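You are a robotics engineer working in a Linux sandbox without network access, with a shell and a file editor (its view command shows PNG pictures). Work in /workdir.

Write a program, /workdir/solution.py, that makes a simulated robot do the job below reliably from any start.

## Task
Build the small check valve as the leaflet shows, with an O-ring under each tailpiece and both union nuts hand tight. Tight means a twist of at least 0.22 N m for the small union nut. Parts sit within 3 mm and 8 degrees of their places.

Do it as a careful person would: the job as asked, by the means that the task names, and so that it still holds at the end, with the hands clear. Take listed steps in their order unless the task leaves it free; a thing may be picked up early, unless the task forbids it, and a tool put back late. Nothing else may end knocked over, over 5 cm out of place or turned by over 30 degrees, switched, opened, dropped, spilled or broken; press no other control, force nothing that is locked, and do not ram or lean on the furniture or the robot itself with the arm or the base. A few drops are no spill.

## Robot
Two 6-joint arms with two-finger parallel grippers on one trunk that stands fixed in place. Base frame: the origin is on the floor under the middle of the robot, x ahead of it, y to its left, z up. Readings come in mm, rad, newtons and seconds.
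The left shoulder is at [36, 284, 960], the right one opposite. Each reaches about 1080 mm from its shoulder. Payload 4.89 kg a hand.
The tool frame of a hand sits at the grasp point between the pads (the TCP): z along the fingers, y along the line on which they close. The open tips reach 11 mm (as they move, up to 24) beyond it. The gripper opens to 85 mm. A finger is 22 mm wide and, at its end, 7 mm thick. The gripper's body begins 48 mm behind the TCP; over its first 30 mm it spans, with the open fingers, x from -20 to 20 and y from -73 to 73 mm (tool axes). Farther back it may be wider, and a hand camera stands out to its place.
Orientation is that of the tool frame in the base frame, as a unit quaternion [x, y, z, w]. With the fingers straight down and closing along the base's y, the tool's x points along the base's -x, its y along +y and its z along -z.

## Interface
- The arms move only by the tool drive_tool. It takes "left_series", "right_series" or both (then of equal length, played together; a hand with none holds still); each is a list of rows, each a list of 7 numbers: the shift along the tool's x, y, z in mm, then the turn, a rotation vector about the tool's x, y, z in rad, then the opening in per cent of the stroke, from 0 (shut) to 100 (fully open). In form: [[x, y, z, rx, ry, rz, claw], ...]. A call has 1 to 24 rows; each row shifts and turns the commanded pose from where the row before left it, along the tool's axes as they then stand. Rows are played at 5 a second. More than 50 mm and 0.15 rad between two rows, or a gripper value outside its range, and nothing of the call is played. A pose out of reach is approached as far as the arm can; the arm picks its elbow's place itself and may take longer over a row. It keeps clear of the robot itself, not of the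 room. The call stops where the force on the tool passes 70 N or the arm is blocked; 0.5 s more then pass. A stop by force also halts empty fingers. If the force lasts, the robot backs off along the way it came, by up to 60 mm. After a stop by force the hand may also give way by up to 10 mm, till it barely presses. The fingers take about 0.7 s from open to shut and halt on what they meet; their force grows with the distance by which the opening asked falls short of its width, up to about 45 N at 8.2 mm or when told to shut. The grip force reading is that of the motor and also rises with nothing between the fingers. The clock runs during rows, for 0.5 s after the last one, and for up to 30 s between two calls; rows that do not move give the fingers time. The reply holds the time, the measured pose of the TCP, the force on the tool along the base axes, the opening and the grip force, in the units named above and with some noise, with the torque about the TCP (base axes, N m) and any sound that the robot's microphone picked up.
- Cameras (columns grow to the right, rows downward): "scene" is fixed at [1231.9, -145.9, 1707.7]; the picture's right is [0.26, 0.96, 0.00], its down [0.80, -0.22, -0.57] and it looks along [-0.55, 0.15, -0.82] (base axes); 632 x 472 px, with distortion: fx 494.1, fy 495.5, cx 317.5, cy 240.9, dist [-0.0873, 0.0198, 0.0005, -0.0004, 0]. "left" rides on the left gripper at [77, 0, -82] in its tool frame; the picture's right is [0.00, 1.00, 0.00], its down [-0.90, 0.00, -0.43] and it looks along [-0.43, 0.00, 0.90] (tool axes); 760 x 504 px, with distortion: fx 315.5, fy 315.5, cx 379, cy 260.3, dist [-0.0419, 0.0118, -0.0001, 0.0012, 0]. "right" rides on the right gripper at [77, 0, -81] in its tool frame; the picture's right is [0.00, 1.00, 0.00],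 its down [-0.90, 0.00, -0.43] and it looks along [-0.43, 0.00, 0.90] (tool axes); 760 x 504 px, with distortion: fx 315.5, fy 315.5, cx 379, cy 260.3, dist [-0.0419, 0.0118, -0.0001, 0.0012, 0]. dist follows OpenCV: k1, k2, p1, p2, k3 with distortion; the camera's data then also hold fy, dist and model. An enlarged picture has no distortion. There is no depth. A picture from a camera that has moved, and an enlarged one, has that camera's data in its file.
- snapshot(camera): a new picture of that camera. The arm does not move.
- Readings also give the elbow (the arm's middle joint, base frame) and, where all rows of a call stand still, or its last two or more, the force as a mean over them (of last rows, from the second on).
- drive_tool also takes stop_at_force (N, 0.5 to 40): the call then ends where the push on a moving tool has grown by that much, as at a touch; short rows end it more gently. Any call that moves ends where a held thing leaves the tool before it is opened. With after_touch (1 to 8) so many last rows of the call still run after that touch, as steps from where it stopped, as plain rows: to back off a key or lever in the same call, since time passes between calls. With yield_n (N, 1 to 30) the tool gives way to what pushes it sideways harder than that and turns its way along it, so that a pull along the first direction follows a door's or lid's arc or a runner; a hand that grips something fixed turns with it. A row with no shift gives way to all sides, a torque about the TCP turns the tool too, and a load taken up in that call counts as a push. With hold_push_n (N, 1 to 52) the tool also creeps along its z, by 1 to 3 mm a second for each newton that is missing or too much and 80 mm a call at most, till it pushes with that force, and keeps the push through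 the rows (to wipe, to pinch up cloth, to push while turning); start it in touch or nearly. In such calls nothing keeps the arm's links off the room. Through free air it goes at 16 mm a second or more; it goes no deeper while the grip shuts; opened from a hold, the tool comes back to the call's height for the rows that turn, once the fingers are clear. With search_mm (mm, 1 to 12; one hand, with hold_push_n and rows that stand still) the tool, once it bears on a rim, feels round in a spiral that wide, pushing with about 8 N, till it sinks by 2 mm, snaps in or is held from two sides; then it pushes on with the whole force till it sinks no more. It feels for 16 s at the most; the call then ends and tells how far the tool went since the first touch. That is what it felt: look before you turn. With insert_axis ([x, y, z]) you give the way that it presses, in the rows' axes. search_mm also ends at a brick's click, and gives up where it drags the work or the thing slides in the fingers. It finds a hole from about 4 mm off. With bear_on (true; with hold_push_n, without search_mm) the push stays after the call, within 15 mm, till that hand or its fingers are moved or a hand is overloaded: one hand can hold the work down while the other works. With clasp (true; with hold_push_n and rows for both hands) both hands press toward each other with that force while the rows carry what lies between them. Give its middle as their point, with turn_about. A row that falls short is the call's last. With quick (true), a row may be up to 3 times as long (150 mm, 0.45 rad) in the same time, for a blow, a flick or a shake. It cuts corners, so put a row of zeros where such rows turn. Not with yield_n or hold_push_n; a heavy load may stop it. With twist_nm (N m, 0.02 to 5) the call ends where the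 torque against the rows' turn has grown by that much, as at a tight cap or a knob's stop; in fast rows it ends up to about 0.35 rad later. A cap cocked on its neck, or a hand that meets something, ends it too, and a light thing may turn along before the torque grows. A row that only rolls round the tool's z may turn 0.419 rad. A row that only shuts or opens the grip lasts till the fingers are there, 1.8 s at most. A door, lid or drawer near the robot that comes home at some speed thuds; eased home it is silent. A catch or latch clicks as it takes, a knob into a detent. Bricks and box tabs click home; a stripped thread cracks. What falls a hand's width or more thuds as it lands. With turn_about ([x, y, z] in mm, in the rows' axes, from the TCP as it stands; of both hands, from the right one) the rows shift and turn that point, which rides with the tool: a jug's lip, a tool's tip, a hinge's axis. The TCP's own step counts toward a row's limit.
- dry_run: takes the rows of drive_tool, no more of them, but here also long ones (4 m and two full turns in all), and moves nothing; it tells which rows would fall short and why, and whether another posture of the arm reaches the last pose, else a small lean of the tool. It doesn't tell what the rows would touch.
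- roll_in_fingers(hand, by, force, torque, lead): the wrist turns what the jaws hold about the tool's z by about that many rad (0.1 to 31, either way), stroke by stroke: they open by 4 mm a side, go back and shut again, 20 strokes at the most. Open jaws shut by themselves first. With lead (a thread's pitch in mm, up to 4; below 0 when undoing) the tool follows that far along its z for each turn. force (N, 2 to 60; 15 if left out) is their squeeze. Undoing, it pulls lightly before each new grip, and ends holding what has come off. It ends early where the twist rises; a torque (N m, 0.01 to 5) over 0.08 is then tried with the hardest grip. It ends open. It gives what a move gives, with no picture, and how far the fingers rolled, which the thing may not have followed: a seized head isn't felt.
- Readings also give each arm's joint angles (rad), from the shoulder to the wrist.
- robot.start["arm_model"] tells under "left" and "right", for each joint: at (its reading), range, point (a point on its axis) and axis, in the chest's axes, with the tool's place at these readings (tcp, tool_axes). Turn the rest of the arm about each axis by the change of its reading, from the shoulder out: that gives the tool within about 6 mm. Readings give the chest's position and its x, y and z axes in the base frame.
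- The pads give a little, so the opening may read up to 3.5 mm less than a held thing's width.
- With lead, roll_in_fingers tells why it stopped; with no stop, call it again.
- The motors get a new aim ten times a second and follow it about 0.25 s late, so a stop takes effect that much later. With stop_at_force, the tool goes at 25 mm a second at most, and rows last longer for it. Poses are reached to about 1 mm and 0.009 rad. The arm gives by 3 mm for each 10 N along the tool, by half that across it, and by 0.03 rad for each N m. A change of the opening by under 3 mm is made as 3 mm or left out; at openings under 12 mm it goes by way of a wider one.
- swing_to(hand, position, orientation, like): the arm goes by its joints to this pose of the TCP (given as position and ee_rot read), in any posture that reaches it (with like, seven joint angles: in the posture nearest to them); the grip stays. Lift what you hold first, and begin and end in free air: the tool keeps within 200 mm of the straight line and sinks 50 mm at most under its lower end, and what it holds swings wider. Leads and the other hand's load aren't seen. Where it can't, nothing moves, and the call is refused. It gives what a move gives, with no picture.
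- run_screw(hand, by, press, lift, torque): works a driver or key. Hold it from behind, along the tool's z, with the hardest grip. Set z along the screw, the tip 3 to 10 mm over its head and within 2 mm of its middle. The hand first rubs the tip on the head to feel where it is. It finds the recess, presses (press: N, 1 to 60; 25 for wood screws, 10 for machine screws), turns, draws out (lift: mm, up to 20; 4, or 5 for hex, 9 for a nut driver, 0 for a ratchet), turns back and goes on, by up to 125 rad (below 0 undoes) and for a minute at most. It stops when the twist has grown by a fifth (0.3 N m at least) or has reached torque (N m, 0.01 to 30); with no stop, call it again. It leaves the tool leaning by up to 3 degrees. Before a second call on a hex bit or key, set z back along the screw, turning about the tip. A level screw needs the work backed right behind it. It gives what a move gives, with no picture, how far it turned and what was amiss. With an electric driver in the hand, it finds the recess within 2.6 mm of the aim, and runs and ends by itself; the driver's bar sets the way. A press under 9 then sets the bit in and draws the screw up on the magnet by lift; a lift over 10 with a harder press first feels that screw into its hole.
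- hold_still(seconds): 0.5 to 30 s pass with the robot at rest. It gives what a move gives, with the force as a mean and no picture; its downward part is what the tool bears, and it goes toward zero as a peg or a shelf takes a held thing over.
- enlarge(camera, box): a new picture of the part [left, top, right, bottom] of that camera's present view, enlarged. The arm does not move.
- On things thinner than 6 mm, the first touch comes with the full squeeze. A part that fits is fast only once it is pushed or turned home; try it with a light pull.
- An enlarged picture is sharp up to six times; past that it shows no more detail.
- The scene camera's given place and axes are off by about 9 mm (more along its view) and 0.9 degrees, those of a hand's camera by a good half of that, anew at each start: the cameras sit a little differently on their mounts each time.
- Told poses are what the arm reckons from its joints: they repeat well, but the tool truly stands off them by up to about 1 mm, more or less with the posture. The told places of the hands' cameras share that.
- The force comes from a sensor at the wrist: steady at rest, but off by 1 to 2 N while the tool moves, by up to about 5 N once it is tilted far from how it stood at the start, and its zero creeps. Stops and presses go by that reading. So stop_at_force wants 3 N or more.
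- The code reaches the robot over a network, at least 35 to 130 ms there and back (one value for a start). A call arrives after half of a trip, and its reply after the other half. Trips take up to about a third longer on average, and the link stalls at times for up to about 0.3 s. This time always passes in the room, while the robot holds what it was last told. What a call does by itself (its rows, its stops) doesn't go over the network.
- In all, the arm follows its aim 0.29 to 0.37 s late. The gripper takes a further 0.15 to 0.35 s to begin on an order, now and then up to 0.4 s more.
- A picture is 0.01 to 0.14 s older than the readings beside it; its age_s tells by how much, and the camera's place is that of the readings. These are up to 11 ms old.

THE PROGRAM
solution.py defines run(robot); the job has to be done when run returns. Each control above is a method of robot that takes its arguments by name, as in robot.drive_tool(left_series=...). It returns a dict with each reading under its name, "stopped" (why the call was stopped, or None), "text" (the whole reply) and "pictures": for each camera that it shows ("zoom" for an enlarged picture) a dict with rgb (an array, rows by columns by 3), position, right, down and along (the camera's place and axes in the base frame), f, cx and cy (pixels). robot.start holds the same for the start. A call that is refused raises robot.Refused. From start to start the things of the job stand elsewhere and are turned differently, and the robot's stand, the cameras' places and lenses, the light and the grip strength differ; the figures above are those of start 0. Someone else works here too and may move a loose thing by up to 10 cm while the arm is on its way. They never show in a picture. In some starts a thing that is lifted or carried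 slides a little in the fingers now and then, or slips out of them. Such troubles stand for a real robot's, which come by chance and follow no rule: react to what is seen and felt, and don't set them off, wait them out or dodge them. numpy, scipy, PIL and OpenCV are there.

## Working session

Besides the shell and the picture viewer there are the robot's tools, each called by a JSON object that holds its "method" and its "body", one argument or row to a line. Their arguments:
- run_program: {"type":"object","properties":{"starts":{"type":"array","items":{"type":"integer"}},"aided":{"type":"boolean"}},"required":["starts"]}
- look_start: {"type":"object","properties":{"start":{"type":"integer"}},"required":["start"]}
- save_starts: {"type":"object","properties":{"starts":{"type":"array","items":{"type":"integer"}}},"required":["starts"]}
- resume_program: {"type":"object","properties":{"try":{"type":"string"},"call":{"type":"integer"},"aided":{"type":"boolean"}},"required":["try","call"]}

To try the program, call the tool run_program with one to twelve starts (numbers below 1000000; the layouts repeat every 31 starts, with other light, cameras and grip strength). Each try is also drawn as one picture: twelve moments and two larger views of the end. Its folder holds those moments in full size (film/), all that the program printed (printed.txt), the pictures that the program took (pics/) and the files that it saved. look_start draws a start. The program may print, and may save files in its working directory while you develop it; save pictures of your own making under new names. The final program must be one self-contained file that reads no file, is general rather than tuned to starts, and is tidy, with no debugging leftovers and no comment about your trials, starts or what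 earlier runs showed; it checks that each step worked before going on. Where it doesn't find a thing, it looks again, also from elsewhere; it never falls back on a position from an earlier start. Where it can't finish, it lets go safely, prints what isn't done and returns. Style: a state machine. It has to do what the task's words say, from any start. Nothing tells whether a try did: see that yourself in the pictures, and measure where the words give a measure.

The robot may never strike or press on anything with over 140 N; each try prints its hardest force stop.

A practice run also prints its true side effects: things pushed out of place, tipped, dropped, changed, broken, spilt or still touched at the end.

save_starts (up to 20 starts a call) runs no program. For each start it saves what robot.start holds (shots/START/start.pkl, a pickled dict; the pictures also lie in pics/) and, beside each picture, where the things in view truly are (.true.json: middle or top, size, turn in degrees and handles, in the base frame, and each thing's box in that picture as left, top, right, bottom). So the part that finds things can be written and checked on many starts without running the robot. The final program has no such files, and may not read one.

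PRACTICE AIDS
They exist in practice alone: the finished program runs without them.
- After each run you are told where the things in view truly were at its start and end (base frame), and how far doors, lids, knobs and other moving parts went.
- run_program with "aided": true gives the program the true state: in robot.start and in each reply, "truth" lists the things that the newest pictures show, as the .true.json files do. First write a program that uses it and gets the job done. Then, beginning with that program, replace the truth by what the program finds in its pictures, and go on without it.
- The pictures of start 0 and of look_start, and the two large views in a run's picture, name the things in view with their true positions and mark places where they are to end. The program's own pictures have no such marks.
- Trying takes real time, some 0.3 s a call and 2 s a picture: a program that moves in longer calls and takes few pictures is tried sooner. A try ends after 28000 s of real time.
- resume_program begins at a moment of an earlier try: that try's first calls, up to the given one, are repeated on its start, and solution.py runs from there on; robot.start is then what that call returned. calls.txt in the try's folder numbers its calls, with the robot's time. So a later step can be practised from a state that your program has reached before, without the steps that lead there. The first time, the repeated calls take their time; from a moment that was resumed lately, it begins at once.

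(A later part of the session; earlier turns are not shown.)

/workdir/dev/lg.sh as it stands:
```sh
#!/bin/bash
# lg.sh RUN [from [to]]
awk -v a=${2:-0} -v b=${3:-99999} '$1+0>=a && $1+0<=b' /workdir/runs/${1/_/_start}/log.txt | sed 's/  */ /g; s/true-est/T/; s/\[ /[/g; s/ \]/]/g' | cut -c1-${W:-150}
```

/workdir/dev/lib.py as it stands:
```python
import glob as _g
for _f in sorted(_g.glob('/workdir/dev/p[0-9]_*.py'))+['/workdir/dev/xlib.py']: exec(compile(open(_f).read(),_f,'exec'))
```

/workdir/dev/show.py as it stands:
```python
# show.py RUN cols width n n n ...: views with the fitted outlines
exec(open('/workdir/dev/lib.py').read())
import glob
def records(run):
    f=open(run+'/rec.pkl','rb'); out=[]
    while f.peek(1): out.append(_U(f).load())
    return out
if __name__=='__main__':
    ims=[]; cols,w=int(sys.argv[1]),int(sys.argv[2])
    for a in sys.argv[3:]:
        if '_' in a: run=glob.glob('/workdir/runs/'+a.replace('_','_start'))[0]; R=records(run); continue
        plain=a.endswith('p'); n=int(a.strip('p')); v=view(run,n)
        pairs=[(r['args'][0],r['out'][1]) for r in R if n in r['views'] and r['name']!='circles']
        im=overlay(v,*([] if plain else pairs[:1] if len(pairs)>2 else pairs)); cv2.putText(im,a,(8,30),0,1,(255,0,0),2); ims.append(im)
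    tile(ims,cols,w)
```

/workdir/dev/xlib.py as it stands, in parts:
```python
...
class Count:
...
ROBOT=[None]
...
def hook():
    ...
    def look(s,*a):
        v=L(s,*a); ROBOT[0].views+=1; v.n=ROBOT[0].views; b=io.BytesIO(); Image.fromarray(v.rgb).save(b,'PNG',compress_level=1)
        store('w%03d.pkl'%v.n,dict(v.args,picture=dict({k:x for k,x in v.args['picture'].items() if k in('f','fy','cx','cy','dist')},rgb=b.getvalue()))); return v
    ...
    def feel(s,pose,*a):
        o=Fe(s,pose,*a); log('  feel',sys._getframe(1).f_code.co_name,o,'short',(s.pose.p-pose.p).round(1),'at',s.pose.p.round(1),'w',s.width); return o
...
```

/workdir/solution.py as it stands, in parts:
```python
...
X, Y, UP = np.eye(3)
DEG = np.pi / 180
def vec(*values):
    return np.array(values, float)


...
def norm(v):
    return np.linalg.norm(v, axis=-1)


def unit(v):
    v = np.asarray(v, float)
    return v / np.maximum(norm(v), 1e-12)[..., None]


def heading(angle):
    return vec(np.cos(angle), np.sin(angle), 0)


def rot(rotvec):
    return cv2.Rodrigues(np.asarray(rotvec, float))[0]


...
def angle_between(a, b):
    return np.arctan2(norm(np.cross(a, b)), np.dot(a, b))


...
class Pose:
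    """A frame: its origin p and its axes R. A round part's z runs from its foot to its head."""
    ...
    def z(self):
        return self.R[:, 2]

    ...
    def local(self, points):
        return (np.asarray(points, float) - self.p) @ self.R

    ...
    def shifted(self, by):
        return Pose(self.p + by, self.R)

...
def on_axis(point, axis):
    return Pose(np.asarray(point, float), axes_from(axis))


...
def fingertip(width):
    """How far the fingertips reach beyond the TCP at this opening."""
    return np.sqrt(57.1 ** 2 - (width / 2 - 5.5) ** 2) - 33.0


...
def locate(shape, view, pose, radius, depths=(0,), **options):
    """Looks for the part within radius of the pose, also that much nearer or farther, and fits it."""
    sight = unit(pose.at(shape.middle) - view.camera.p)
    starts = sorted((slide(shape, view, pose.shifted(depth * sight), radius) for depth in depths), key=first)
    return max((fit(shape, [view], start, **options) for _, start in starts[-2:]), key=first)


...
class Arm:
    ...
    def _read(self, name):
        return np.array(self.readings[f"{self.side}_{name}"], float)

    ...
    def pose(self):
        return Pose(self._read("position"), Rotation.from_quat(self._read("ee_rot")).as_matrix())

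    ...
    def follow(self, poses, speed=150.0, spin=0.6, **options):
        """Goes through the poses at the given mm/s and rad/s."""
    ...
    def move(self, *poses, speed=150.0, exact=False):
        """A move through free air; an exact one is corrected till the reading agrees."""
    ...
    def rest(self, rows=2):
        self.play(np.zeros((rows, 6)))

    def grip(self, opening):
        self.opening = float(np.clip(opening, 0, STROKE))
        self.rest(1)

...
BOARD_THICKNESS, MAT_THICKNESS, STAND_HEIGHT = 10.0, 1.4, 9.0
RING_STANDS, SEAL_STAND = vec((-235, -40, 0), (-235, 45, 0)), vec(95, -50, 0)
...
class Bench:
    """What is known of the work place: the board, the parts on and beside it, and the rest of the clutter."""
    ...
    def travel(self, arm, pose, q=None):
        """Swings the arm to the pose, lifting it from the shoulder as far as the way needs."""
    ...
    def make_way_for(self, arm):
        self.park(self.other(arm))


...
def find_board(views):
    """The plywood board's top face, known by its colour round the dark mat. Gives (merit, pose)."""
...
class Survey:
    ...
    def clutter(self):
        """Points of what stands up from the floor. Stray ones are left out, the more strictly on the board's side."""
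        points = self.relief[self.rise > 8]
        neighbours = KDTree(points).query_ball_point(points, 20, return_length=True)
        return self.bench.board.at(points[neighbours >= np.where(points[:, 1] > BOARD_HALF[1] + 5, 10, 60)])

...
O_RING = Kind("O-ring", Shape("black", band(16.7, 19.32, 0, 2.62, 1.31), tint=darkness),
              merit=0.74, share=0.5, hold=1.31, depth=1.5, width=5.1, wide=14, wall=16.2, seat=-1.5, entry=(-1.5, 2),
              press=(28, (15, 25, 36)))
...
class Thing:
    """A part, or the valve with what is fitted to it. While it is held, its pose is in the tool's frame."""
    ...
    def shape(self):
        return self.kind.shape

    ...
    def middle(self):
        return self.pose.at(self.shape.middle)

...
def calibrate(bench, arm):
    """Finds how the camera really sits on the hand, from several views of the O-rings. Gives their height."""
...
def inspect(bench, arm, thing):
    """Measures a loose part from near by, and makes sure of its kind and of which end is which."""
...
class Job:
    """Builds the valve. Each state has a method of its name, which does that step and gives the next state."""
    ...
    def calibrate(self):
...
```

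```bash
cd /workdir; for r in 016 017 018; do cut -c1-170 runs/${r}_start4/printed.txt | tail -22; done; cat dev/e9.py | tail -40 | cut -c1-220
```

```text
   err [-0.03 -0.04  0.47]
   up [ 0.  -0.1 -0.8] 37.1 0.3 [([465.0, 85.0, 780.0], 0)]
ring 36 left t 198.3 p [464.6  84.9 799.6] F [-0.4  0.1  0.1] M [ 0.02 -0.04  0.01] w 36.8 g 0.5
   err [-0.03  0.06 -0.35]
   up [ 0.1  0.2 -0.7] 36.5 0.0 [([464.0, 85.0, 780.0], 0)]
ring 35 left t 211.7 p [464.6  84.9 799.8] F [0.1 0.4 0.2] M [-0.05  0.02  0.01] w 35.5 g 0.6
   err [-0.03  0.06 -0.26]
   up [-0.2 -0.4 -1. ] 35.5 0.5 [([464.0, 85.0, 790.0], 0)]
ring 33 left t 224.9 p [464.8  84.7 800.3] F [-0.1  0.1  0.6] M [-0.01 -0.01  0.01] w 33.9 g 0.4
   err [ 0.17 -0.14  0.04]
   up [-0.1 -0.3 -0.5] 33.6 0.0 [([465.0, 85.0, 780.0], 0)]
Traceback (most recent call last):
  File "solution.py", line 676, in run
    A.move(g,speed=20,exact=True); A.grip(od+12); A.move(g.shifted(UP*30))
                                                  ~~~~~~^^^^^^^^^^^^^^^^^^
  File "solution.py", line 511, in move
    raise Blocked(f"the {self.side} arm was stopped: {stopped}")
<run_path>.Blocked: the left arm was stopped: None
   ?? call 70 left joints allow a turn about the tool's z of: [1.92, -4.189]
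   up 19.56420495972941 30.1 0.2 [([470.0, 93.0, 778.0], 23)]
   ?? call 72 left joints allow a turn about the tool's z of: [1.92, -4.189]
   ?? call 73 left joints allow a turn about the tool's z of: [1.92, -4.189]
   end 29.964204959729386 [([470.0, 93.0, 778.0], 23)]
   ?? call 74 left joints allow a turn about the tool's z of: [1.92, -4.189]
   ?? call 75 left joints allow a turn about the tool's z of: [1.92, -4.189]
   ?? call 76 left joints allow a turn about the tool's z of: [1.92, -4.189]
   ?? call 77 left joints allow a turn about the tool's z of: [1.92, -4.189]
   ?? call 78 left joints allow a turn about the tool's z of: [1.92, -4.189]
   ?? call 79 left joints allow a turn about the tool's z of: [1.92, -4.189]
   ?? call 80 left joints allow a turn about the tool's z of: [1.92, -4.189]
   ?? call 81 left joints allow a turn about the tool's z of: [1.92, -4.189]
   ?? call 82 left joints allow a turn about the tool's z of: [1.92, -4.189]
ring 0 left t 250.0 p [480.8  85.7 799.5] F [1.6 1.4 2.4] M [-0.01 -0.09  0.02] w 0.0 g 31.4
   ?? call 84 left joints allow a turn about the tool's z of: [1.92, -4.189]
   ?? call 85 left joints allow a turn about the tool's z of: [1.92, -4.189]
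   up 16.033882305718407 0.0 31.6 [([472.0, 98.0, 776.0], 15)]
   ?? call 87 left joints allow a turn about the tool's z of: [1.92, -4.189]
   ?? call 88 left joints allow a turn about the tool's z of: [1.92, -4.189]
   end 30.33388230571836 [([472.0, 98.0, 776.0], 15)]
   ?? call 89 left joints allow a turn about the tool's z of: [1.92, -4.189]
   end [([464.0, 85.0, 780.0], 0)]
ring 35 -2.5 left t 224.7 p [463.9  85.6 799.1] F [0.  0.  0.2] M [0.   0.   0.02] w 35.2 g 0.9
   up 19.7 35.2 0.0 [([464.0, 85.0, 780.0], 0)]
   end [([464.0, 85.0, 780.0], 0)]
ring 34 -2.5 left t 238.3 p [463.8  85.  799.2] F [-0.3  0.3  0.6] M [-0.05 -0.03  0.03] w 34.6 g 0.0
   up 20.1 33.9 0.0 [([464.0, 85.0, 780.0], 0)]
   end [([464.0, 85.0, 780.0], 0)]
ring 35 -1.5 left t 252.1 p [463.7  84.8 800.1] F [0.1 0.4 0. ] M [-0.07  0.01  0.02] w 35.5 g 0.8
   up 20.3 35.2 0.1 [([464.0, 85.0, 780.0], 0)]
   end [([464.0, 85.0, 780.0], 0)]
ring 35 -1.5 left t 265.7 p [463.9  84.8 800.1] F [-0.6 -0.2 -0.3] M [ 0.04 -0.08  0.02] w 35.2 g 0.8
   up 19.6 35.2 0.0 [([464.0, 85.0, 780.0], 0)]
   end [([464.0, 85.0, 780.0], 0)]
ring 0 0.3 left t 285.0 p [480.7   0.3 803.4] F [0.1 0.4 1.9] M [-0.01  0.02  0.01] w 5.1 g 36.0
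   up 19.6 5.1 36.5 [([464.0, 0.0, 800.0], 0)]
   end [([465.0, 0.0, 780.0], 0)]
ring 0 0.3 left t 302.4 p [481.4  -0.7 803.5] F [ 0.2 -0.8  1.7] M [ 0.04 -0.03  0.01] w 5.1 g 35.8
   up 19.8 5.1 36.1 [([465.0, -1.0, 800.0], 0)]
   end [([465.0, -1.0, 780.0], 0)]
ring 3 0.3 left t 318.8 p [481.2  -1.2 803.4] F [-0.2 -0.1  1. ] M [-0.03 -0.02  0.03] w 5.8 g 13.2
   up 19.6 5.8 13.9 [([465.0, -1.0, 800.0], 1)]
   end [([465.0, -1.0, 780.0], 0)]
def run(robot):
    robot=Count(robot); L,R,S=setup(robot)
    rings=[on_axis(c-UP*1.3,UP) for c in tr(S,'thin o-ring')]
    goto(R,tool_down(vec(400,-400,1130))); A=L; Y=-.5
    mid=np.mean([r.p for r in rings],0)
    def shot(pose,pt,rad,name):
        q=A.chain.reach(pose)
        if q is None: print('skip',name); return
        A.swing(q); A.rest(2); dump(name,A.look(pt,rad))
    for y,h in ((0,135),(1.4,135),(-1.4,135),(0,50),(0,260),(1.4,50),(-1.4,50),(1.4,260),(-1.4,260)):
        shot(tool_down(mid+UP*h+(50-.47*h)*heading(y)*-1+0*heading(y),y) if 0 else tool_down(mid+UP*h-(.476*(h+82)-76.6)*heading(y),y),mid,72,'ring')
    for s,d in(((-.15,0,-1),240),((.75,0,-.65),260),((.75,0,-.65),170),((.5,.6,-.65),200),((.5,-.6,-.65),200)):
        shot(A.aiming(mid,s,d,vec(-1,0,0)),mid,72,'ring')
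    for name,i,shape in(('thick seat seal',0,SEAL),('white seat carrier',0,CARRIER),('small tailpiece',0,TAILPIECE),('small union nut',0,NUT),('orange check ball',0,BALL),('grey ball cage',0,CAGE),('clear valve body',0,B
        c=tr(S,name)[i]; A.move(A.pose.shifted(UP*(1000-A.pose.p[2])))
        for y in (-1.2,0,1.2):
            h=150 if shape is not BODY else 130
            shot(tool_down(c+UP*h-(.55*(h+82)-76.6)*heading(Y+y),Y+y),c,shape.size/2+4,name.split()[-1])
```

```bash
cd /workdir; cat > dev/x_ring.py <<'E'

def run(robot):
    hook(); ROBOT[0]=r=Count(robot)
    job=Job(r); merit,board=find_board([a.look() for a in job.arms]); bench=Bench(board,job.arms); arm=job.arms[1]
    bench.make_way_for(arm); h=calibrate(bench,arm); bench.board=bench.board.shifted(UP*(h-STAND_HEIGHT-bench.board.p[2]))
    bench.clutter=bench.clutter[:1]
    stands=bench.board.at(RING_STANDS+STAND_HEIGHT*UP); out=-bench.board.R[:,0]; along=bench.board.R[:,1]
    def T(p): return [(np.round(vec(*t['centre'])-p,1).tolist(),t['tilt']) for t in r.truth if t['name']=='thin o-ring' and norm(vec(*t['centre'])-p)<45]
    variants=[(15,3,11),(0,3,12),(15,0,11),(25,3,11),(0,0,12),(8,0,11)]
    for i,stand in enumerate(stands):
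        ring=Thing(O_RING,on_axis(stand,UP)); arm.grip(14); inspect(bench,arm,ring); home=ring.middle.copy()
        for tiltdeg,shut,wide in (variants if i==0 else variants[::-1][:1]+variants[:5]):
            a=tiltdeg*DEG; y=out*np.cos(a)-UP*np.sin(a); z=-UP*np.cos(a)-out*np.sin(a)
            R=np.column_stack([np.cross(y,z),y,z])
            if R[:,0]@heading(arm.yaw)>0: R=R@rot(UP*np.pi)
            def at(mid): return Pose(mid+out*16.0-z*fingertip(wide),R)
            arm.grip(wide)
            try:
                bench.travel(arm,at(ring.middle).shifted(-22*z)); arm.rest(1)
                share,seen=locate(O_RING.shape,arm.look(ring.middle,30),ring.pose,7,firmness=(1,10))
                if share<.6 or angle_between(seen.z,UP)>.12: print('lost',share,T(home)); break
                ring.pose=on_axis(np.r_[seen.p[:2],ring.pose.p[2]],UP); tool=at(ring.middle)
                arm.move(tool.shifted(-5*z),speed=40,exact=True)
                hit=arm.feel(tool.shifted(7*z),4,3); d=(arm.pose.p-tool.p)@z; F=arm._read('force')
                arm.grip(shut); w,g=arm.width,arm._read('grasp_force'); arm.look(ring.middle,30)
                arm.follow([arm.pose.shifted(20*UP)],40); arm.rest(1)
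                guess=ring.pose.shifted(20*UP); share,seen=locate(O_RING.shape,arm.look(guess.p,30),guess,7)
                loc=arm.pose.local(seen.at(O_RING.shape.middle)); wall=arm.pose.local(seen.at(O_RING.shape.middle)+18*unit(out-seen.z*(seen.z@out)))
                print('ring',i,'tilt',tiltdeg,'shut',shut,'off %.1f'%((ring.middle-home)@out),'hit',hit,'depth %.1f Fz %.1f'%(d,F[2]),'w %.1f g %.0f'%(w,g),'-> w %.1f'%arm.width,'share %.2f'%share,'wall depth %.1f'%(fingertip(5)-wall[2]),'ringtilt',np.degrees(seen.z[:2]).round(0),T(home))
                if arm.width>3.6 and share>.6:
                    arm.follow([arm.pose.shifted((home-seen.at(O_RING.shape.middle))*(1,1,0))],40)
                    arm.feel(arm.pose.shifted(-24*UP),8,3); ring.pose=on_axis(home-O_RING.shape.middle,UP)
                arm.grip(12); arm.follow([arm.pose.shifted(-22*z)],40)
            except Setback as e: print('setback',e)
E
cat dev/p[0-9]_*.py dev/xlib.py dev/x_ring.py > solution.py; python3 -c "exec(open('solution.py').read())"
```

```text
(no output)
```

{"method": "run_program", "body": {
  "starts": [94,73,74,77],
  "aided": true
}}

```text
start 94: the program ran to its end; ended at 271 s after 214 calls; force stops 0; side effects: none; picture: runs/038_start94/film.png
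truly, at the start (base frame, mm): clear valve body middle [770.0, 147.0, 784.0], turned 174.0 degrees; grey ball cage middle [825.0, -27.0, 795.0], turned 35.0 degrees; orange check ball middle [749.0, -19.0, 783.0], turned 69.0 degrees; thick seat seal middle [845.0, -110.0, 781.0], turned 0.0 degrees; small tailpiece middle [711.0, -147.0, 784.0], turned 51.0 degrees; small tailpiece middle [599.0, -82.0, 783.0], turned -73.0 degrees; white seat carrier middle [696.0, -29.0, 785.0], turned 76.0 degrees; thin o-ring middle [515.0, -15.0, 780.0], turned 0.0 degrees; small union nut middle [905.0, -8.0, 782.0], turned 109.0 degrees; thin o-ring middle [515.0, -100.0, 780.0], turned 0.0 degrees; small union nut middle [1031.0, -145.0, 779.0], turned 141.0 degrees; inlet union nut middle [545.0, 198.0, 791.0], turned -114.0 degrees; inlet tailpiece middle [528.0, 206.0, 791.0], turned 66.0 degrees; clear check valve middle [600.0, 174.0, 791.0], turned 66.0 degrees; outlet union nut middle [656.0, 149.0, 791.0], turned 66.0 degrees; outlet tailpiece middle [673.0, 141.0, 791.0], turned -114.0 degrees
truly, at the end (base frame, mm): clear valve body middle [770.0, 147.0, 784.0], turned 174.0 degrees; grey ball cage middle [825.0, -27.0, 795.0], turned 34.0 degrees; orange check ball middle [749.0, -19.0, 783.0], turned 69.0 degrees; thick seat seal middle [845.0, -110.0, 781.0], turned 0.0 degrees; small tailpiece middle [711.0, -147.0, 784.0], turned 50.0 degrees; small tailpiece middle [599.0, -82.0, 783.0], turned -73.0 degrees; white seat carrier middle [696.0, -29.0, 785.0], turned 76.0 degrees; thin o-ring middle [513.0, -16.0, 780.0], turned -6.0 degrees; small union nut middle [905.0, -8.0, 782.0], turned 109.0 degrees; thin o-ring middle [516.0, -99.0, 780.0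], turned 1.0 degrees; small union nut middle [1031.0, -146.0, 779.0], turned 141.0 degrees; clear check valve middle [600.0, 174.0, 791.0], turned 66.0 degrees; inlet union nut middle [545.0, 198.0, 791.0], turned -114.0 degrees; inlet tailpiece middle [528.0, 206.0, 791.0], turned 66.0 degrees; outlet union nut middle [656.0, 149.0, 791.0], turned 66.0 degrees; outlet tailpiece middle [673.0, 141.0, 791.0], turned -114.0 degrees
ring 0 tilt 15 shut 3 off 0.4 hit True depth 2.1 Fz 0.7 w 6.4 g 11 -> w 6.4 share 1.00 wall depth 2.2 ringtilt [-2. -0.] [([-2.6, 1.1, 18.9], 1)]
ring 0 tilt 0 shut 3 off 0.3 hit True depth 0.3 Fz 1.1 w 3.8 g 0 -> w 3.8 share 0.08 wall depth 1.3 ringtilt [2. 7.] [([-0.6, 1.1, -0.1], 0)]
ring 0 tilt 15 shut 0 off 0.8 hit True depth 2.5 Fz 0.2 w 6.4 g 34 -> w 6.1 share 0.99 wall depth 2.7 ringtilt [ 3. -0.] [([-1.6, 1.1, 18.9], 3)]
ring 0 tilt 25 shut 3 off -0.4 hit True depth 3.7 Fz 0.5 w 6.1 g 13 -> w 6.1 share 1.00 wall depth 4.0 ringtilt [-1.  1.] [([0.4, 1.1, 20.9], 1)]
ring 0 tilt 0 shut 0 off 0.1 hit True depth -0.0 Fz 0.7 w 0.0 g 29 -> w 0.0 share 0.17 wall depth 0.5 ringtilt [3. 6.] [([-3.6, 0.1, -0.1], 0)]
ring 0 tilt 8 shut 0 off 3.7 hit True depth 2.4 Fz 0.1 w 6.4 g 34 -> w 6.4 share 0.97 wall depth 2.1 ringtilt [-1. -0.] [([-4.6, 0.1, 19.9], 1)]
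ring 1 tilt 8 shut 0 off -0.8 hit True depth 1.5 Fz 0.4 w 6.4 g 34 -> w 6.4 share 1.00 wall depth 1.4 ringtilt [-2. -2.] [([0.4, 0.3, 20.6], 4)]
ring 1 tilt 15 shut 3 off -0.0 hit True depth 2.6 Fz 1.1 w 6.4 g 12 -> w 6.4 share 1.00 wall depth 2.9 ringtilt [ 2. -1.] [([-0.6, 1.3, 19.6], 2)]
ring 1 tilt 0 shut 3 off 0.9 hit True depth 0.6 Fz 0.8 w 3.8 g 0 -> w 3.2 share 0.15 wall depth 2.8 ringtilt [2. 8.] [([-1.6, 1.3, -0.4], 0)]
ring 1 tilt 15 shut 0 off 0.2 hit True depth 2.6 Fz 0.5 w 6.1 g 33 -> w 6.1 share 1.00 wall depth 2.9 ringtilt [2. 0.] [([-0.6, 1.3, 20.6], 2)]
ring 1 tilt 25 shut 3 off -1.2 hit True depth 4.1 Fz 0.3 w 6.1 g 12 -> w 6.1 share 1.00 wall depth 4.9 ringtilt [ 4. -1.] [([0.4, 1.3, 19.6], 4)]
ring 1 tilt 0 shut 0 off 0.0 hit True depth 0.4 Fz 0.9 w 0.0 g 28 -> w 0.0 share 0.56 wall depth -6.3 ringtilt [ 7. -5.] [([-2.6, -0.7, -0.4], 0)]

start 73: the program ran to its end; ended at 283 s after 209 calls; force stops 0; side effects: none; picture: runs/038_start73/film.png
truly, at the start (base frame, mm): clear valve body middle [705.0, 89.0, 823.0], turned -27.0 degrees; grey ball cage middle [792.0, 54.0, 795.0], turned -143.0 degrees; orange check ball middle [612.0, 151.0, 771.0], turned -121.0 degrees; thick seat seal middle [795.0, -10.0, 781.0], turned 0.0 degrees; small tailpiece middle [549.0, 104.0, 783.0], turned 137.0 degrees; small tailpiece middle [689.0, -47.0, 784.0], turned -35.0 degrees; white seat carrier middle [582.0, 41.0, 783.0], turned -93.0 degrees; thin o-ring middle [465.0, 85.0, 780.0], turned 0.0 degrees; small union nut middle [870.0, 85.0, 782.0], turned 0.0 degrees; thin o-ring middle [465.0, 0.0, 780.0], turned 0.0 degrees; small union nut middle [969.0, -18.0, 782.0], turned -41.0 degrees; clear check valve middle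 [550.0, 274.0, 791.0], turned 66.0 degrees; inlet union nut middle [495.0, 298.0, 791.0], turned -114.0 degrees; outlet union nut middle [606.0, 249.0, 791.0], turned 66.0 degrees; inlet tailpiece middle [478.0, 306.0, 791.0], turned 66.0 degrees; outlet tailpiece middle [623.0, 241.0, 791.0], turned -114.0 degrees
truly, at the end (base frame, mm): clear valve body middle [705.0, 89.0, 823.0], turned -27.0 degrees; grey ball cage middle [792.0, 54.0, 795.0], turned -143.0 degrees; orange check ball middle [612.0, 151.0, 771.0], turned -121.0 degrees; thick seat seal middle [795.0, -10.0, 781.0], turned 0.0 degrees; small tailpiece middle [549.0, 104.0, 783.0], turned 137.0 degrees; small tailpiece middle [689.0, -47.0, 784.0], turned -35.0 degrees; white seat carrier middle [582.0, 41.0, 783.0], turned -94.0 degrees; thin o-ring middle [462.0, 86.0, 780.0], turned 17.0 degrees; small union nut middle [870.0, 85.0, 782.0], turned 0.0 degrees; thin o-ring middle [466.0, 0.0, 780.0], turned 6.0 degrees; small union nut middle [969.0, -18.0, 782.0], turned -41.0 degrees; clear check valve middle [550.0, 274.0, 791.0], turned 66.0 degrees; inlet union nut middle [495.0, 298.0, 791.0], turned -114.0 degrees; inlet tailpiece middle [478.0, 306.0, 791.0], turned 66.0 degrees; outlet union nut middle [606.0, 249.0, 791.0], turned 66.0 degrees; outlet tailpiece middle [623.0, 241.0, 791.0], turned -114.0 degrees
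ring 0 tilt 15 shut 3 off 0.6 hit True depth 3.3 Fz 0.2 w 6.4 g 53 -> w 6.4 share 1.00 wall depth 3.4 ringtilt [-1. -0.] [([-1.5, -0.2, 19.8], 1)]
ring 0 tilt 0 shut 3 off -0.6 hit True depth 1.0 Fz 1.2 w 2.0 g 0 -> w 2.0 share 0.18 wall depth 17.0 ringtilt [-4. -2.] [([-0.5, -0.2, -0.2], 0)]
ring 0 tilt 15 shut 0 off 0.7 hit True depth 3.2 Fz -0.6 w 5.9 g 52 -> w 5.9 share 1.00 wall depth 3.9 ringtilt [ 2. -0.] [([-0.5, -0.2, 19.8], 2)]
ring 0 tilt 25 shut 3 off -0.3 hit True depth 4.7 Fz -0.6 w 5.5 g 52 -> w 5.5 share 1.00 wall depth 5.4 ringtilt [ 0. -2.] [([0.5, -0.2, 20.8], 2)]
ring 0 tilt 0 shut 0 off -0.1 hit True depth 1.1 Fz 0.5 w 4.8 g 50 -> w 4.8 share 0.98 wall depth 0.6 ringtilt [1. 0.] [([0.5, -0.2, 19.8], 1)]
ring 0 tilt 8 shut 0 off 1.1 hit True depth 2.5 Fz 0.6 w 5.9 g 52 -> w 5.9 share 1.00 wall depth 2.4 ringtilt [ 1. -0.] [([-0.5, 0.8, 19.8], 1)]
ring 1 tilt 8 shut 0 off -0.3 hit True depth 2.7 Fz 0.8 w 6.4 g 53 -> w 6.4 share 0.97 wall depth 2.5 ringtilt [ 1. -0.] [([1.0, -0.2, 19.4], 1)]
ring 1 tilt 15 shut 3 off -0.2 hit True depth 3.6 Fz -0.3 w 5.9 g 53 -> w 5.9 share 0.99 wall depth 3.9 ringtilt [2. 0.] [([0.0, -0.2, 19.4], 2)]
ring 1 tilt 0 shut 3 off 0.6 hit True depth 1.5 Fz 0.2 w 2.0 g 0 -> w 2.0 share 0.25 wall depth 17.0 ringtilt [ 3. -6.] [([-2.0, 0.8, -0.6], 0)]
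ring 1 tilt 15 shut 0 off 1.7 hit True depth 3.7 Fz -0.3 w 5.9 g 52 -> w 5.9 share 0.97 wall depth 4.1 ringtilt [2. 1.] [([-2.0, 0.8, 19.4], 2)]
ring 1 tilt 25 shut 3 off -0.1 hit True depth 4.9 Fz 0.1 w 5.5 g 52 -> w 5.3 share 1.00 wall depth 5.5 ringtilt [2. 1.] [([0.0, -0.2, 20.4], 2)]
ring 1 tilt 0 shut 0 off 0.6 hit True depth 1.4 Fz 0.3 w 0.0 g 44 -> w 0.0 share 0.54 wall depth -3.1 ringtilt [10. -1.] [([-4.0, 0.8, -0.6], 0)]

start 74: the program ran to its end; ended at 277 s after 214 calls; force stops 0; side effects: none; picture: runs/038_start74/film.png
truly, at the start (base frame, mm): clear valve body middle [724.0, -42.0, 823.0], turned -27.0 degrees; grey ball cage middle [799.0, -97.0, 796.0], turned -13.0 degrees; orange check ball middle [656.0, -111.0, 781.0], turned -33.0 degrees; thick seat seal middle [845.0, -160.0, 781.0], turned 0.0 degrees; small tailpiece middle [598.0, -23.0, 783.0], turned 0.0 degrees; small tailpiece middle [598.0, -217.0, 780.0], turned 58.0 degrees; white seat carrier middle [736.0, -137.0, 785.0], turned -165.0 degrees; thin o-ring middle [515.0, -65.0, 780.0], turned 0.0 degrees; small union nut middle [903.0, -148.0, 782.0], turned -100.0 degrees; thin o-ring middle [515.0, -150.0, 780.0], turned 0.0 degrees; small union nut middle [939.0, -62.0, 782.0], turned -69.0 degrees; inlet tailpiece middle [528.0, 156.0, 791.0], turned 66.0 degrees; inlet union nut middle [545.0, 148.0, 791.0], turned -114.0 degrees; clear check valve middle [600.0, 124.0, 791.0], turned 66.0 degrees; valve leaflet middle [572.0, 373.0, 893.0], turned 1.0 degrees; outlet union nut middle [656.0, 99.0, 791.0], turned 66.0 degrees
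truly, at the end (base frame, mm): clear valve body middle [724.0, -42.0, 823.0], turned -27.0 degrees; grey ball cage middle [799.0, -97.0, 796.0], turned -13.0 degrees; orange check ball middle [656.0, -111.0, 781.0], turned -33.0 degrees; thick seat seal middle [845.0, -160.0, 781.0], turned 0.0 degrees; small tailpiece middle [598.0, -23.0, 783.0], turned 0.0 degrees; small tailpiece middle [598.0, -217.0, 780.0], turned 58.0 degrees; white seat carrier middle [736.0, -137.0, 785.0], turned -165.0 degrees; thin o-ring middle [513.0, -64.0, 780.0], turned -1.0 degrees; small union nut middle [903.0, -148.0, 782.0], turned -100.0 degrees; thin o-ring middle [516.0, -150.0, 780.0], turned -4.0 degrees; small union nut middle [939.0, -62.0, 782.0], turned -69.0 degrees; clear check valve middle [600.0, 124.0, 791.0], turned 66.0 degrees; inlet union nut middle [545.0, 148.0, 791.0], turned -114.0 degrees; inlet tailpiece middle [528.0, 156.0, 791.0], turned 66.0 degrees; outlet union nut middle [656.0, 99.0, 791.0], turned 66.0 degrees; outlet tailpiece middle [673.0, 91.0, 791.0], turned -114.0 degrees
ring 0 tilt 15 shut 3 off 0.3 hit True depth 3.5 Fz -0.6 w 5.9 g 39 -> w 5.9 share 1.00 wall depth 4.5 ringtilt [2. 1.] [([-0.4, 0.6, 19.4], 2)]
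ring 0 tilt 0 shut 3 off 0.3 hit True depth 1.3 Fz 0.5 w 5.3 g 38 -> w 2.0 share 0.65 wall depth 7.9 ringtilt [ 8. -0.] [([-3.4, 0.6, -0.6], 0)]
ring 0 tilt 15 shut 0 off 3.5 hit True depth 4.1 Fz -0.9 w 5.9 g 39 -> w 5.9 share 1.00 wall depth 4.9 ringtilt [-0. -1.] [([-3.4, -0.4, 19.4], 1)]
ring 0 tilt 25 shut 3 off 0.8 hit True depth 4.7 Fz -0.8 w 5.9 g 38 -> w 5.6 share 1.00 wall depth 5.6 ringtilt [-0. -1.] [([-0.4, 0.6, 20.4], 1)]
ring 0 tilt 0 shut 0 off -0.5 hit True depth 1.3 Fz 0.0 w 0.0 g 33 -> w 0.0 share 0.60 wall depth -6.1 ringtilt [7. 3.] [([-0.4, 1.6, -0.6], 0)]
ring 0 tilt 8 shut 0 off 0.3 hit True depth 2.3 Fz 0.4 w 5.9 g 40 -> w 5.9 share 1.00 wall depth 3.0 ringtilt [ 2. -0.] [([0.6, 0.6, 20.4], 2)]
ring 1 tilt 8 shut 0 off -0.1 hit True depth 2.5 Fz 0.1 w 6.3 g 39 -> w 6.3 share 1.00 wall depth 2.9 ringtilt [1. 0.] [([-0.4, 0.7, 19.5], 1)]
ring 1 tilt 15 shut 3 off -0.2 hit True depth 3.1 Fz -0.5 w 5.9 g 38 -> w 5.9 share 1.00 wall depth 4.3 ringtilt [ 2. -0.] [([-0.4, 0.7, 19.5], 2)]
ring 1 tilt 0 shut 3 off -0.0 hit True depth 1.3 Fz 0.4 w 0.0 g 9 -> w 2.0 share 0.18 wall depth 16.2 ringtilt [-3.  3.] [([-2.4, 2.7, -0.5], 0)]
ring 1 tilt 15 shut 0 off 2.3 hit True depth 4.1 Fz -0.9 w 5.9 g 40 -> w 5.9 share 1.00 wall depth 4.6 ringtilt [ 1. -1.] [([-2.4, 1.7, 19.5], 1)]
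ring 1 tilt 25 shut 3 off -0.4 hit True depth 5.2 Fz -0.8 w 5.9 g 39 -> w 5.9 share 1.00 wall depth 6.1 ringtilt [ 2. -0.] [([0.6, 1.7, 19.5], 3)]
ring 1 tilt 0 shut 0 off 0.0 hit True depth 1.1 Fz 0.8 w 0.0 g 33 -> w 0.0 share 0.63 wall depth 14.7 ringtilt [6. 3.] [([-2.4, 1.7, 0.5], 6)]

start 77: the program ran to its end; ended at 293 s after 213 calls; force stops 0; side effects: cv ring a on the floor; picture: runs/038_start77/film.png
truly, at the start (base frame, mm): clear valve body middle [714.0, 22.0, 823.0], turned -88.0 degrees; grey ball cage middle [858.0, 80.0, 795.0], turned -172.0 degrees; orange check ball middle [584.0, -34.0, 781.0], turned 176.0 degrees; thick seat seal middle [795.0, -10.0, 781.0], turned 0.0 degrees; small tailpiece middle [646.0, -52.0, 784.0], turned -54.0 degrees; small tailpiece middle [765.0, -68.0, 780.0], turned 72.0 degrees; white seat carrier middle [593.0, 19.0, 783.0], turned -169.0 degrees; thin o-ring middle [465.0, 85.0, 780.0], turned 0.0 degrees; small union nut middle [749.0, 150.0, 778.0], turned -83.0 degrees; thin o-ring middle [465.0, 0.0, 780.0], turned 0.0 degrees; small union nut middle [994.0, -24.0, 779.0], turned -45.0 degrees; outlet tailpiece middle [623.0, 241.0, 791.0], turned -114.0 degrees; outlet union nut middle [606.0, 249.0, 791.0], turned 66.0 degrees; clear check valve middle [550.0, 274.0, 791.0], turned 66.0 degrees; red desk sign middle [779.0, 396.0, 807.0], turned -16.0 degrees; desk sign back leaf middle [785.0, 415.0, 807.0], turned to 0.0 degrees (shut -20.0, open 0.0)
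truly, at the end (base frame, mm): clear valve body middle [714.0, 22.0, 823.0], turned -88.0 degrees; grey ball cage middle [858.0, 80.0, 795.0], turned -171.0 degrees; orange check ball middle [584.0, -34.0, 781.0], turned 176.0 degrees; thick seat seal middle [795.0, -10.0, 781.0], turned 0.0 degrees; small tailpiece middle [646.0, -52.0, 784.0], turned -54.0 degrees; small tailpiece middle [765.0, -68.0, 780.0], turned 71.0 degrees; white seat carrier middle [593.0, 19.0, 783.0], turned -169.0 degrees; small union nut middle [749.0, 150.0, 778.0], turned -83.0 degrees; thin o-ring middle [466.0, 0.0, 780.0], turned 16.0 degrees; small union nut middle [994.0, -24.0, 779.0], turned -45.0 degrees; clear check valve middle [550.0, 274.0, 791.0], turned 66.0 degrees; inlet union nut middle [495.0, 298.0, 791.0], turned -114.0 degrees; inlet tailpiece middle [478.0, 306.0, 791.0], turned 66.0 degrees; outlet union nut middle [606.0, 249.0, 791.0], turned 66.0 degrees; outlet tailpiece middle [623.0, 241.0, 791.0], turned -114.0 degrees; plywood valve board middle [700.0, 40.0, 769.0], turned 0.0 degrees
truly, parts that move: desk sign back leaf turns from -20 (shut) to 0 (open) degrees: 0 at the start, 0 to 0 on the way, 0 at the end
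ring 0 tilt 15 shut 3 off 0.6 hit True depth 3.4 Fz 0.8 w 6.0 g 54 -> w 6.0 share 1.00 wall depth 4.1 ringtilt [ 2. -0.] [([-0.2, 0.7, 19.2], 2)]
ring 0 tilt 0 shut 3 off -1.1 hit True depth 1.4 Fz 0.6 w 5.2 g 52 -> w 4.7 share 0.97 wall depth 0.9 ringtilt [ 1. -0.] [([0.8, -0.3, 19.2], 1)]
ring 0 tilt 15 shut 0 off 3.4 hit True depth 4.7 Fz 1.6 w 5.7 g 52 -> w 5.7 share 1.00 wall depth 4.9 ringtilt [0. 0.] [([-4.2, 2.7, 19.2], 0)]
ring 0 tilt 25 shut 3 off 0.5 hit True depth 5.0 Fz 1.4 w 5.2 g 16 -> w 5.2 share 1.00 wall depth 5.7 ringtilt [-0.  0.] [([-0.2, 0.7, 19.2], 0)]
ring 0 tilt 0 shut 0 off -0.0 hit True depth 1.5 Fz 0.8 w 4.4 g 51 -> w 4.4 share 1.00 wall depth 1.0 ringtilt [-1. -0.] [([-0.2, -0.3, 19.2], 1)]
ring 0 tilt 8 shut 0 off -2.6 hit True depth 2.3 Fz 0.9 w 5.7 g 52 -> w 5.7 share 1.00 wall depth 2.4 ringtilt [ 1. -0.] [([2.8, -0.3, 19.2], 1)]
ring 1 tilt 8 shut 0 off -0.2 hit True depth 2.4 Fz 0.7 w 6.5 g 53 -> w 6.5 share 1.00 wall depth 2.8 ringtilt [1. 0.] [([0.3, -0.2, 19.1], 1)]
ring 1 tilt 15 shut 3 off -0.3 hit True depth 3.5 Fz 1.3 w 6.0 g 53 -> w 6.0 share 0.99 wall depth 4.2 ringtilt [2. 1.] [([0.3, -0.2, 20.1], 2)]
ring 1 tilt 0 shut 3 off -0.1 hit True depth 1.3 Fz 1.1 w 5.2 g 52 -> w 4.7 share 0.98 wall depth 0.8 ringtilt [ 1. -0.] [([-0.7, -0.2, 19.1], 1)]
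ring 1 tilt 15 shut 0 off 2.6 hit True depth 3.9 Fz 0.8 w 6.0 g 53 -> w 6.0 share 0.99 wall depth 4.7 ringtilt [ 2. -0.] [([-2.7, -0.2, 19.1], 2)]
ring 1 tilt 25 shut 3 off 0.3 hit True depth 4.7 Fz 1.1 w 5.7 g 52 -> w 5.7 share 0.99 wall depth 5.7 ringtilt [ 1. -0.] [([-0.7, -0.2, 19.1], 1)]
ring 1 tilt 0 shut 0 off 0.0 hit True depth 1.2 Fz 0.8 w 0.0 g 44 -> w 0.0 share 0.11 wall depth 2.4 ringtilt [ 3. -4.] []
```

```bash
cd /workdir; W=170 dev/lg.sh 037_67 352 470 | grep -v survey; echo; W=170 dev/lg.sh 037_69 262 382 | grep -v "survey"
```

```text
352 623s feel pick False short [0.2 0.3 0.1] at [531.2 50.6 803.3] w 13.9
355 626s sight O_RING 88 0.97 d(tool) [0.6 0.5 -0.2] [0.8 0.6] w 5.1 T [-0.3 0.1 0.2] t1
355 626s == INSERT O-ring
361 635s circles 15.67 [89, 90] 0.96 [722.2 39.8 875.6] d [0.1 -0.2]
363 637s sight O_RING 91 0.97 d(tool) [-0.1 0. 0.2] [1. 0.4] w 5.1 T [-0.4 -0.6 -0.8] t0
365 641s feel insert True short [-0.2 -0.3 1.3] at [715.2 53.8 899.8] w 5.1
368 644s == CHECK O-ring
374 652s circles 15.67 [92, 93] 0.93 [722.6 38.9 875.6] d [0.4 -0.9]
374 652s measure O_RING [92, 93] 0.77 [722.8 38.6 871.9] d [0.4 -0.4 -2.3] [9.4 -5.] T [-0. -0.5 2.8] t0
374 652s measure O_RING [92, 93] 0.62 [722.9 38.4 874.5] d [0.8 -0.5 -7.7] [17.9 1.3] T [-0.3 -0.4 0.3] t0
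374 652s measure O_RING [92, 93] 0.74 [722.8 38.3 871.3] d [0.5 -0.6 -18.8] [9.6 -0.6] T [-0. -0.3 3.4] t0
374 652s measure O_RING [92, 93] 0.67 [723.2 38.3 874.7] d [0.1 -0.6 -1.4] [20.5 1.2] T [-0.7 -0.4 0.1] t0
374 652s measure O_RING [92, 93] 0.66 [723.2 38.4 874.5] d [0.4 -1.3 -1.5] [20.2 -0.5] T [-0.7 -0.4 0.3] t0
374 652s measure O_RING [92, 93] 0.69 [722.8 38.7 874.9] d [-0.2 -0.9 -1.2] [-15.5 16.] T [0.6 -1. -0.1] t0
374 652s measure O_RING [92, 93] 0.63 [722.6 38.8 874.9] d [0.4 -0.5 -1.2] [-17. 12.6] T [0.8 -1.1 -0.1] t0
374 652s measure O_RING [92, 93] 0.64 [722.5 38.9 874.8] d [0.6 0.1 -1.2] [-17.5 8.5] T [0.9 -1.1 -0.1] t0
374 652s measure O_RING [92, 93] 0.82 [723.2 38.2 875.3] d [1.1 -0.3 -0.7] [-11.2 -11.5] T [0.1 0.1 -0.6] t0
374 652s measure O_RING [92, 93] 0.81 [723.2 38.1 875.6] d [0.4 -0. -0.5] [-9.3 -12.3] T [0. 0.1 -0.8] t0
374 652s measure O_RING [92, 93] 0.64 [723.3 38.2 874.1] d [0. -0.4 -1.9] [-0.6 -16.9] T [-0.3 0.2 0.7] t0
374 652s == FETCH O-ring
381 663s measure O_RING [94, 95] 0.66 [723. 37.3 872.3] d [-0.1 -0.8 -3.] [-9.4 -5.2] T [0.2 0.9 2.5] t0
381 663s measure O_RING [94, 95] 0.99 [723.2 38.5 874.6] d [0.3 0.6 -0.6] [0.1 0.3] T [-0.2 -0.6 0.1] t0
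381 663s PRINT fetch: the left hand cannot get at the O-ring
381 663s SETBACK
381 663s == RECOVER O-ring
384 671s == SURVEY O-ring
407 711s == STAND O-ring
414 733s circles 15.67 [102, 103] 0.94 [723.2 37.7 875.6] d [0.5 0.1]
414 733s == FETCH O-ring
421 744s measure O_RING [104, 105] 1.00 [515. 135.1 778.8] d [0.5 -0.6 0.1] [-0.2 -0.6] T [0. -0. -0.1] t0
421 744s grasp right cost -1 lean 0 tilt 1 0.0s
424 747s pick O_RING 106 1.00 d(tool) [0.4 0.3 0.] [-0.4 0.2] w 13.6 T [0.3 0.3 -0.1] t0
426 749s feel pick False short [-0.2 0.1 0.2] at [498.5 135. 802.8] w 13.6
429 752s sight O_RING 107 1.00 d(tool) [0.2 0.6 -0.2] [-0.2 -0.6] w 5.1 T [0.6 0.4 -0.1] t0
429 752s == INSERT O-ring
435 762s circles 15.67 [108, 109] 0.95 [722.9 37.8 875.6] d [-0.3 0.1]
437 763s sight O_RING 110 1.00 d(tool) [0.1 0.1 0.1] [-0.2 -0.5] w 5.1 T [0.1 0.3 -0.5] t0
439 768s !! stopped in row 10 (right hand): the force on the tool changed by as mu snap
439 768s feel insert True short [-0. 0.1 1.5] at [729.2 52.6 899.9] w 5.1
442 771s == CHECK O-ring
448 779s circles 15.67 [111, 112] 0.94 [722.4 38.2 875.6] d [-0.5 0.5]
448 779s measure O_RING [111, 112] 0.82 [722.9 37.9 876.1] d [0.5 -0.3 1.9] [1.5 4.] T [0.1 -1. -0.4] t0
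448 779s == PRESS O-ring
452 788s feel press True short [0.4 0. 6.4] at [722.7 38.3 901.5] w 27.9
456 794s feel press True short [-0.1 0. 14.] at [722.8 38.3 901.7] w 27.9
457 795s PRINT press: the O-ring stands 2.6 mm proud
457 795s SETBACK
457 795s == RECOVER O-ring
460 802s == SURVEY O-ring

262 418s feel pick False short [-0.6 -0.1 0.1] at [399.2 84.6 802.9] w 14.0
265 420s sight O_RING 68 1.00 d(tool) [-0.3 0.4 0.] [0.5 -0.5] w 5.2 T [-0.6 -0.6 0.1] t1
265 420s == INSERT O-ring
271 429s circles 15.67 [69, 70] 0.93 [622.8 -10.6 875.6] d [0.2 -0.8]
273 430s sight O_RING 71 1.00 d(tool) [0. 0.1 0.1] [0.5 -0.6] w 5.2 T [-0.5 1.2 0.3] t1
275 434s !! stopped in row 10 (right hand): the held thing left the tool; the comm snap
275 434s feel insert True short [0.1 -0.4 0.8] at [628.5 4.5 899.2] w 0.0
278 437s == CHECK O-ring
284 445s circles 15.67 [72, 73] 0.92 [620.3 -11.2 875.6] d [-2.5 -0.6]
284 445s measure O_RING [72, 73] 0.71 [621. -11.4 873.4] d [0.9 -0. -0.7] [7.1 8.7] T [-1.2 0.2 -0.7] t0
284 445s measure O_RING [72, 73] 0.61 [621.1 -11.4 875.6] d [1.2 0. -6.5] [17.9 9.4] T [-1.5 0.2 -2.9] t0
284 445s measure O_RING [72, 73] 0.70 [621. -11.4 873.5] d [0.9 0. -16.7] [7. 8.5] T [-1.2 0.2 -0.7] t0
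284 445s measure O_RING [72, 73] 0.61 [621. -11.3 874.4] d [0.1 -0. -1.6] [16.1 4.1] T [-1.4 0.3 -1.6] t0
284 445s measure O_RING [72, 73] 0.76 [621.2 -11.4 873.5] d [0.3 -0.7 -2.4] [3.7 8.7] T [-1.3 0.2 -0.8] t0
284 445s measure O_RING [72, 73] 0.83 [621.3 -11.3 873.4] d [1. -0.9 -2.6] [0.2 8.5] T [-1.3 0.1 -0.7] t0
284 445s measure O_RING [72, 73] 0.80 [621.4 -11.4 872.4] d [1.8 -0.7 -3.5] [-3.5 9.8] T [-1.3 0.2 0.3] t0
284 445s measure O_RING [72, 73] 0.62 [622. -11. 869.6] d [2.4 0. -6.4] [-13.1 -8.2] T [-1.7 0.2 3.2] t0
284 445s measure O_RING [72, 73] 0.63 [621.5 -10.9 872.7] d [1.5 0.8 -3.3] [-18.4 -10.3] T [-1.1 0.1 0.1] t0
284 445s measure O_RING [72, 73] 0.73 [621.2 -11.2 873.7] d [1. 0.6 -2.3] [1.5 -19.6] T [-1.3 0.6 -0.9] t0
284 445s measure O_RING [72, 73] 0.57 [621.1 -11.5 875.1] d [0.4 0.4 -0.9] [15.8 -5.7] T [-1.4 0.6 -2.3] t0
284 445s == FETCH O-ring
292 464s measure O_RING [74, 75] 0.83 [620.4 -10.7 873.2] d [-0.8 0.5 -0.1] [-0.1 0.1] T [-0.4 -0.3 -0.6] t0
292 464s measure O_RING [74, 75] 0.82 [620.4 -10.7 873.3] d [-0.8 0.5 -0.1] [-0. 0.] T [-0.4 -0.3 -0.6] t0
292 464s PRINT fetch: the left hand cannot get at the O-ring
292 464s SETBACK
292 464s == RECOVER O-ring
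296 474s == SURVEY O-ring
320 514s == STAND O-ring
327 543s circles 15.67 [82, 83] 0.94 [621.6 -10.9 875.6] d [0.6 0.8]
327 543s == FETCH O-ring
334 554s measure O_RING [84, 85] 0.95 [415.8 -0.6 779.5] d [0.4 -0.7 0.8] [-0.2 0.1] T [-0.8 0.6 -0.8] t0
334 554s grasp right cost -1 lean 0 tilt 0 0.0s
337 556s pick O_RING 86 1.00 d(tool) [-0.7 -0.1 0.2] [-0.2 -0.1] w 13.6 T [-0.9 -0. -0.6] t0
339 559s feel pick False short [-0.2 -0.3 0.2] at [399.4 -0.9 803.5] w 13.6
342 561s sight O_RING 87 1.00 d(tool) [-0.3 0.3 0.3] [-0.1 -1.] w 5.2 T [-1. 0.4 -0.6] t1
342 561s == INSERT O-ring
343 563s !! stopped in row 5 (right hand): the held thing left the tool; the comma thud
343 563s PRINT insert: the right arm was stopped: stopped in row 5 (right hand): the held thing left the tool; the commanded pose is now the measured one
343 563s SETBACK
343 563s == RECOVER O-ring
346 570s == SURVEY O-ring
368 604s == STAND O-ring
375 632s circles 15.67 [94, 95] 0.93 [620.1 -11.4 875.6] d [-0.6 0.3]
375 632s == FETCH O-ring
382 643s measure O_RING [96, 97] 1.00 [428.6 18.1 775.4] d [0.3 0. -3.4] [14.6 8.] T [-1. 0.7 0.4] t163
382 643s grasp right cost 7 lean 0 tilt 17 0.0s
```

```bash
cd /workdir; python3 dev/show.py 4 400 037_67 92p 93p 111p 112p 037_69 72p 73p 037_65 94p 95p 037_62 76p 77p 037_68 130p 131p; sed -n '/^def locate/,/^def find_circles/p' dev/p2_vision.py
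```

```text
def locate(shape, view, pose, radius, depths=(0,), **options):
    """Looks for the part within radius of the pose, also that much nearer or farther, and fits it."""
    sight = unit(pose.at(shape.middle) - view.camera.p)
    starts = sorted((slide(shape, view, pose.shifted(depth * sight), radius) for depth in depths), key=first)
    return max((fit(shape, [view], start, **options) for _, start in starts[-2:]), key=first)


def triangulate(eyes, points, slack=0.02):
    """The point nearest to all sight lines; along each line its own guess counts a little."""
    holds = [np.eye(3) - (1 - slack) * np.outer(*[unit(point - eye)] * 2) for eye, point in zip(eyes, points)]
    return np.linalg.solve(sum(holds), sum(hold @ point for hold, point in zip(holds, points)))


def measure(shape, views, guess, radius):
    """The part's pose from pictures of different sides, within radius of a guess: (share of edges found, pose)."""
    found = [locate(shape, view, guess, radius, reaches=(3, 2))[1] for view in views]
    middle = triangulate([view.camera.p for view in views], [pose.at(shape.middle) for pose in found])
    return fit(shape, views, guess.shifted(middle - guess.at(shape.middle)), reaches=(4, 3, 2, 1.2, 0.7, 0.4, 0.3))


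def find_circles(views, circles, frame, span):
```

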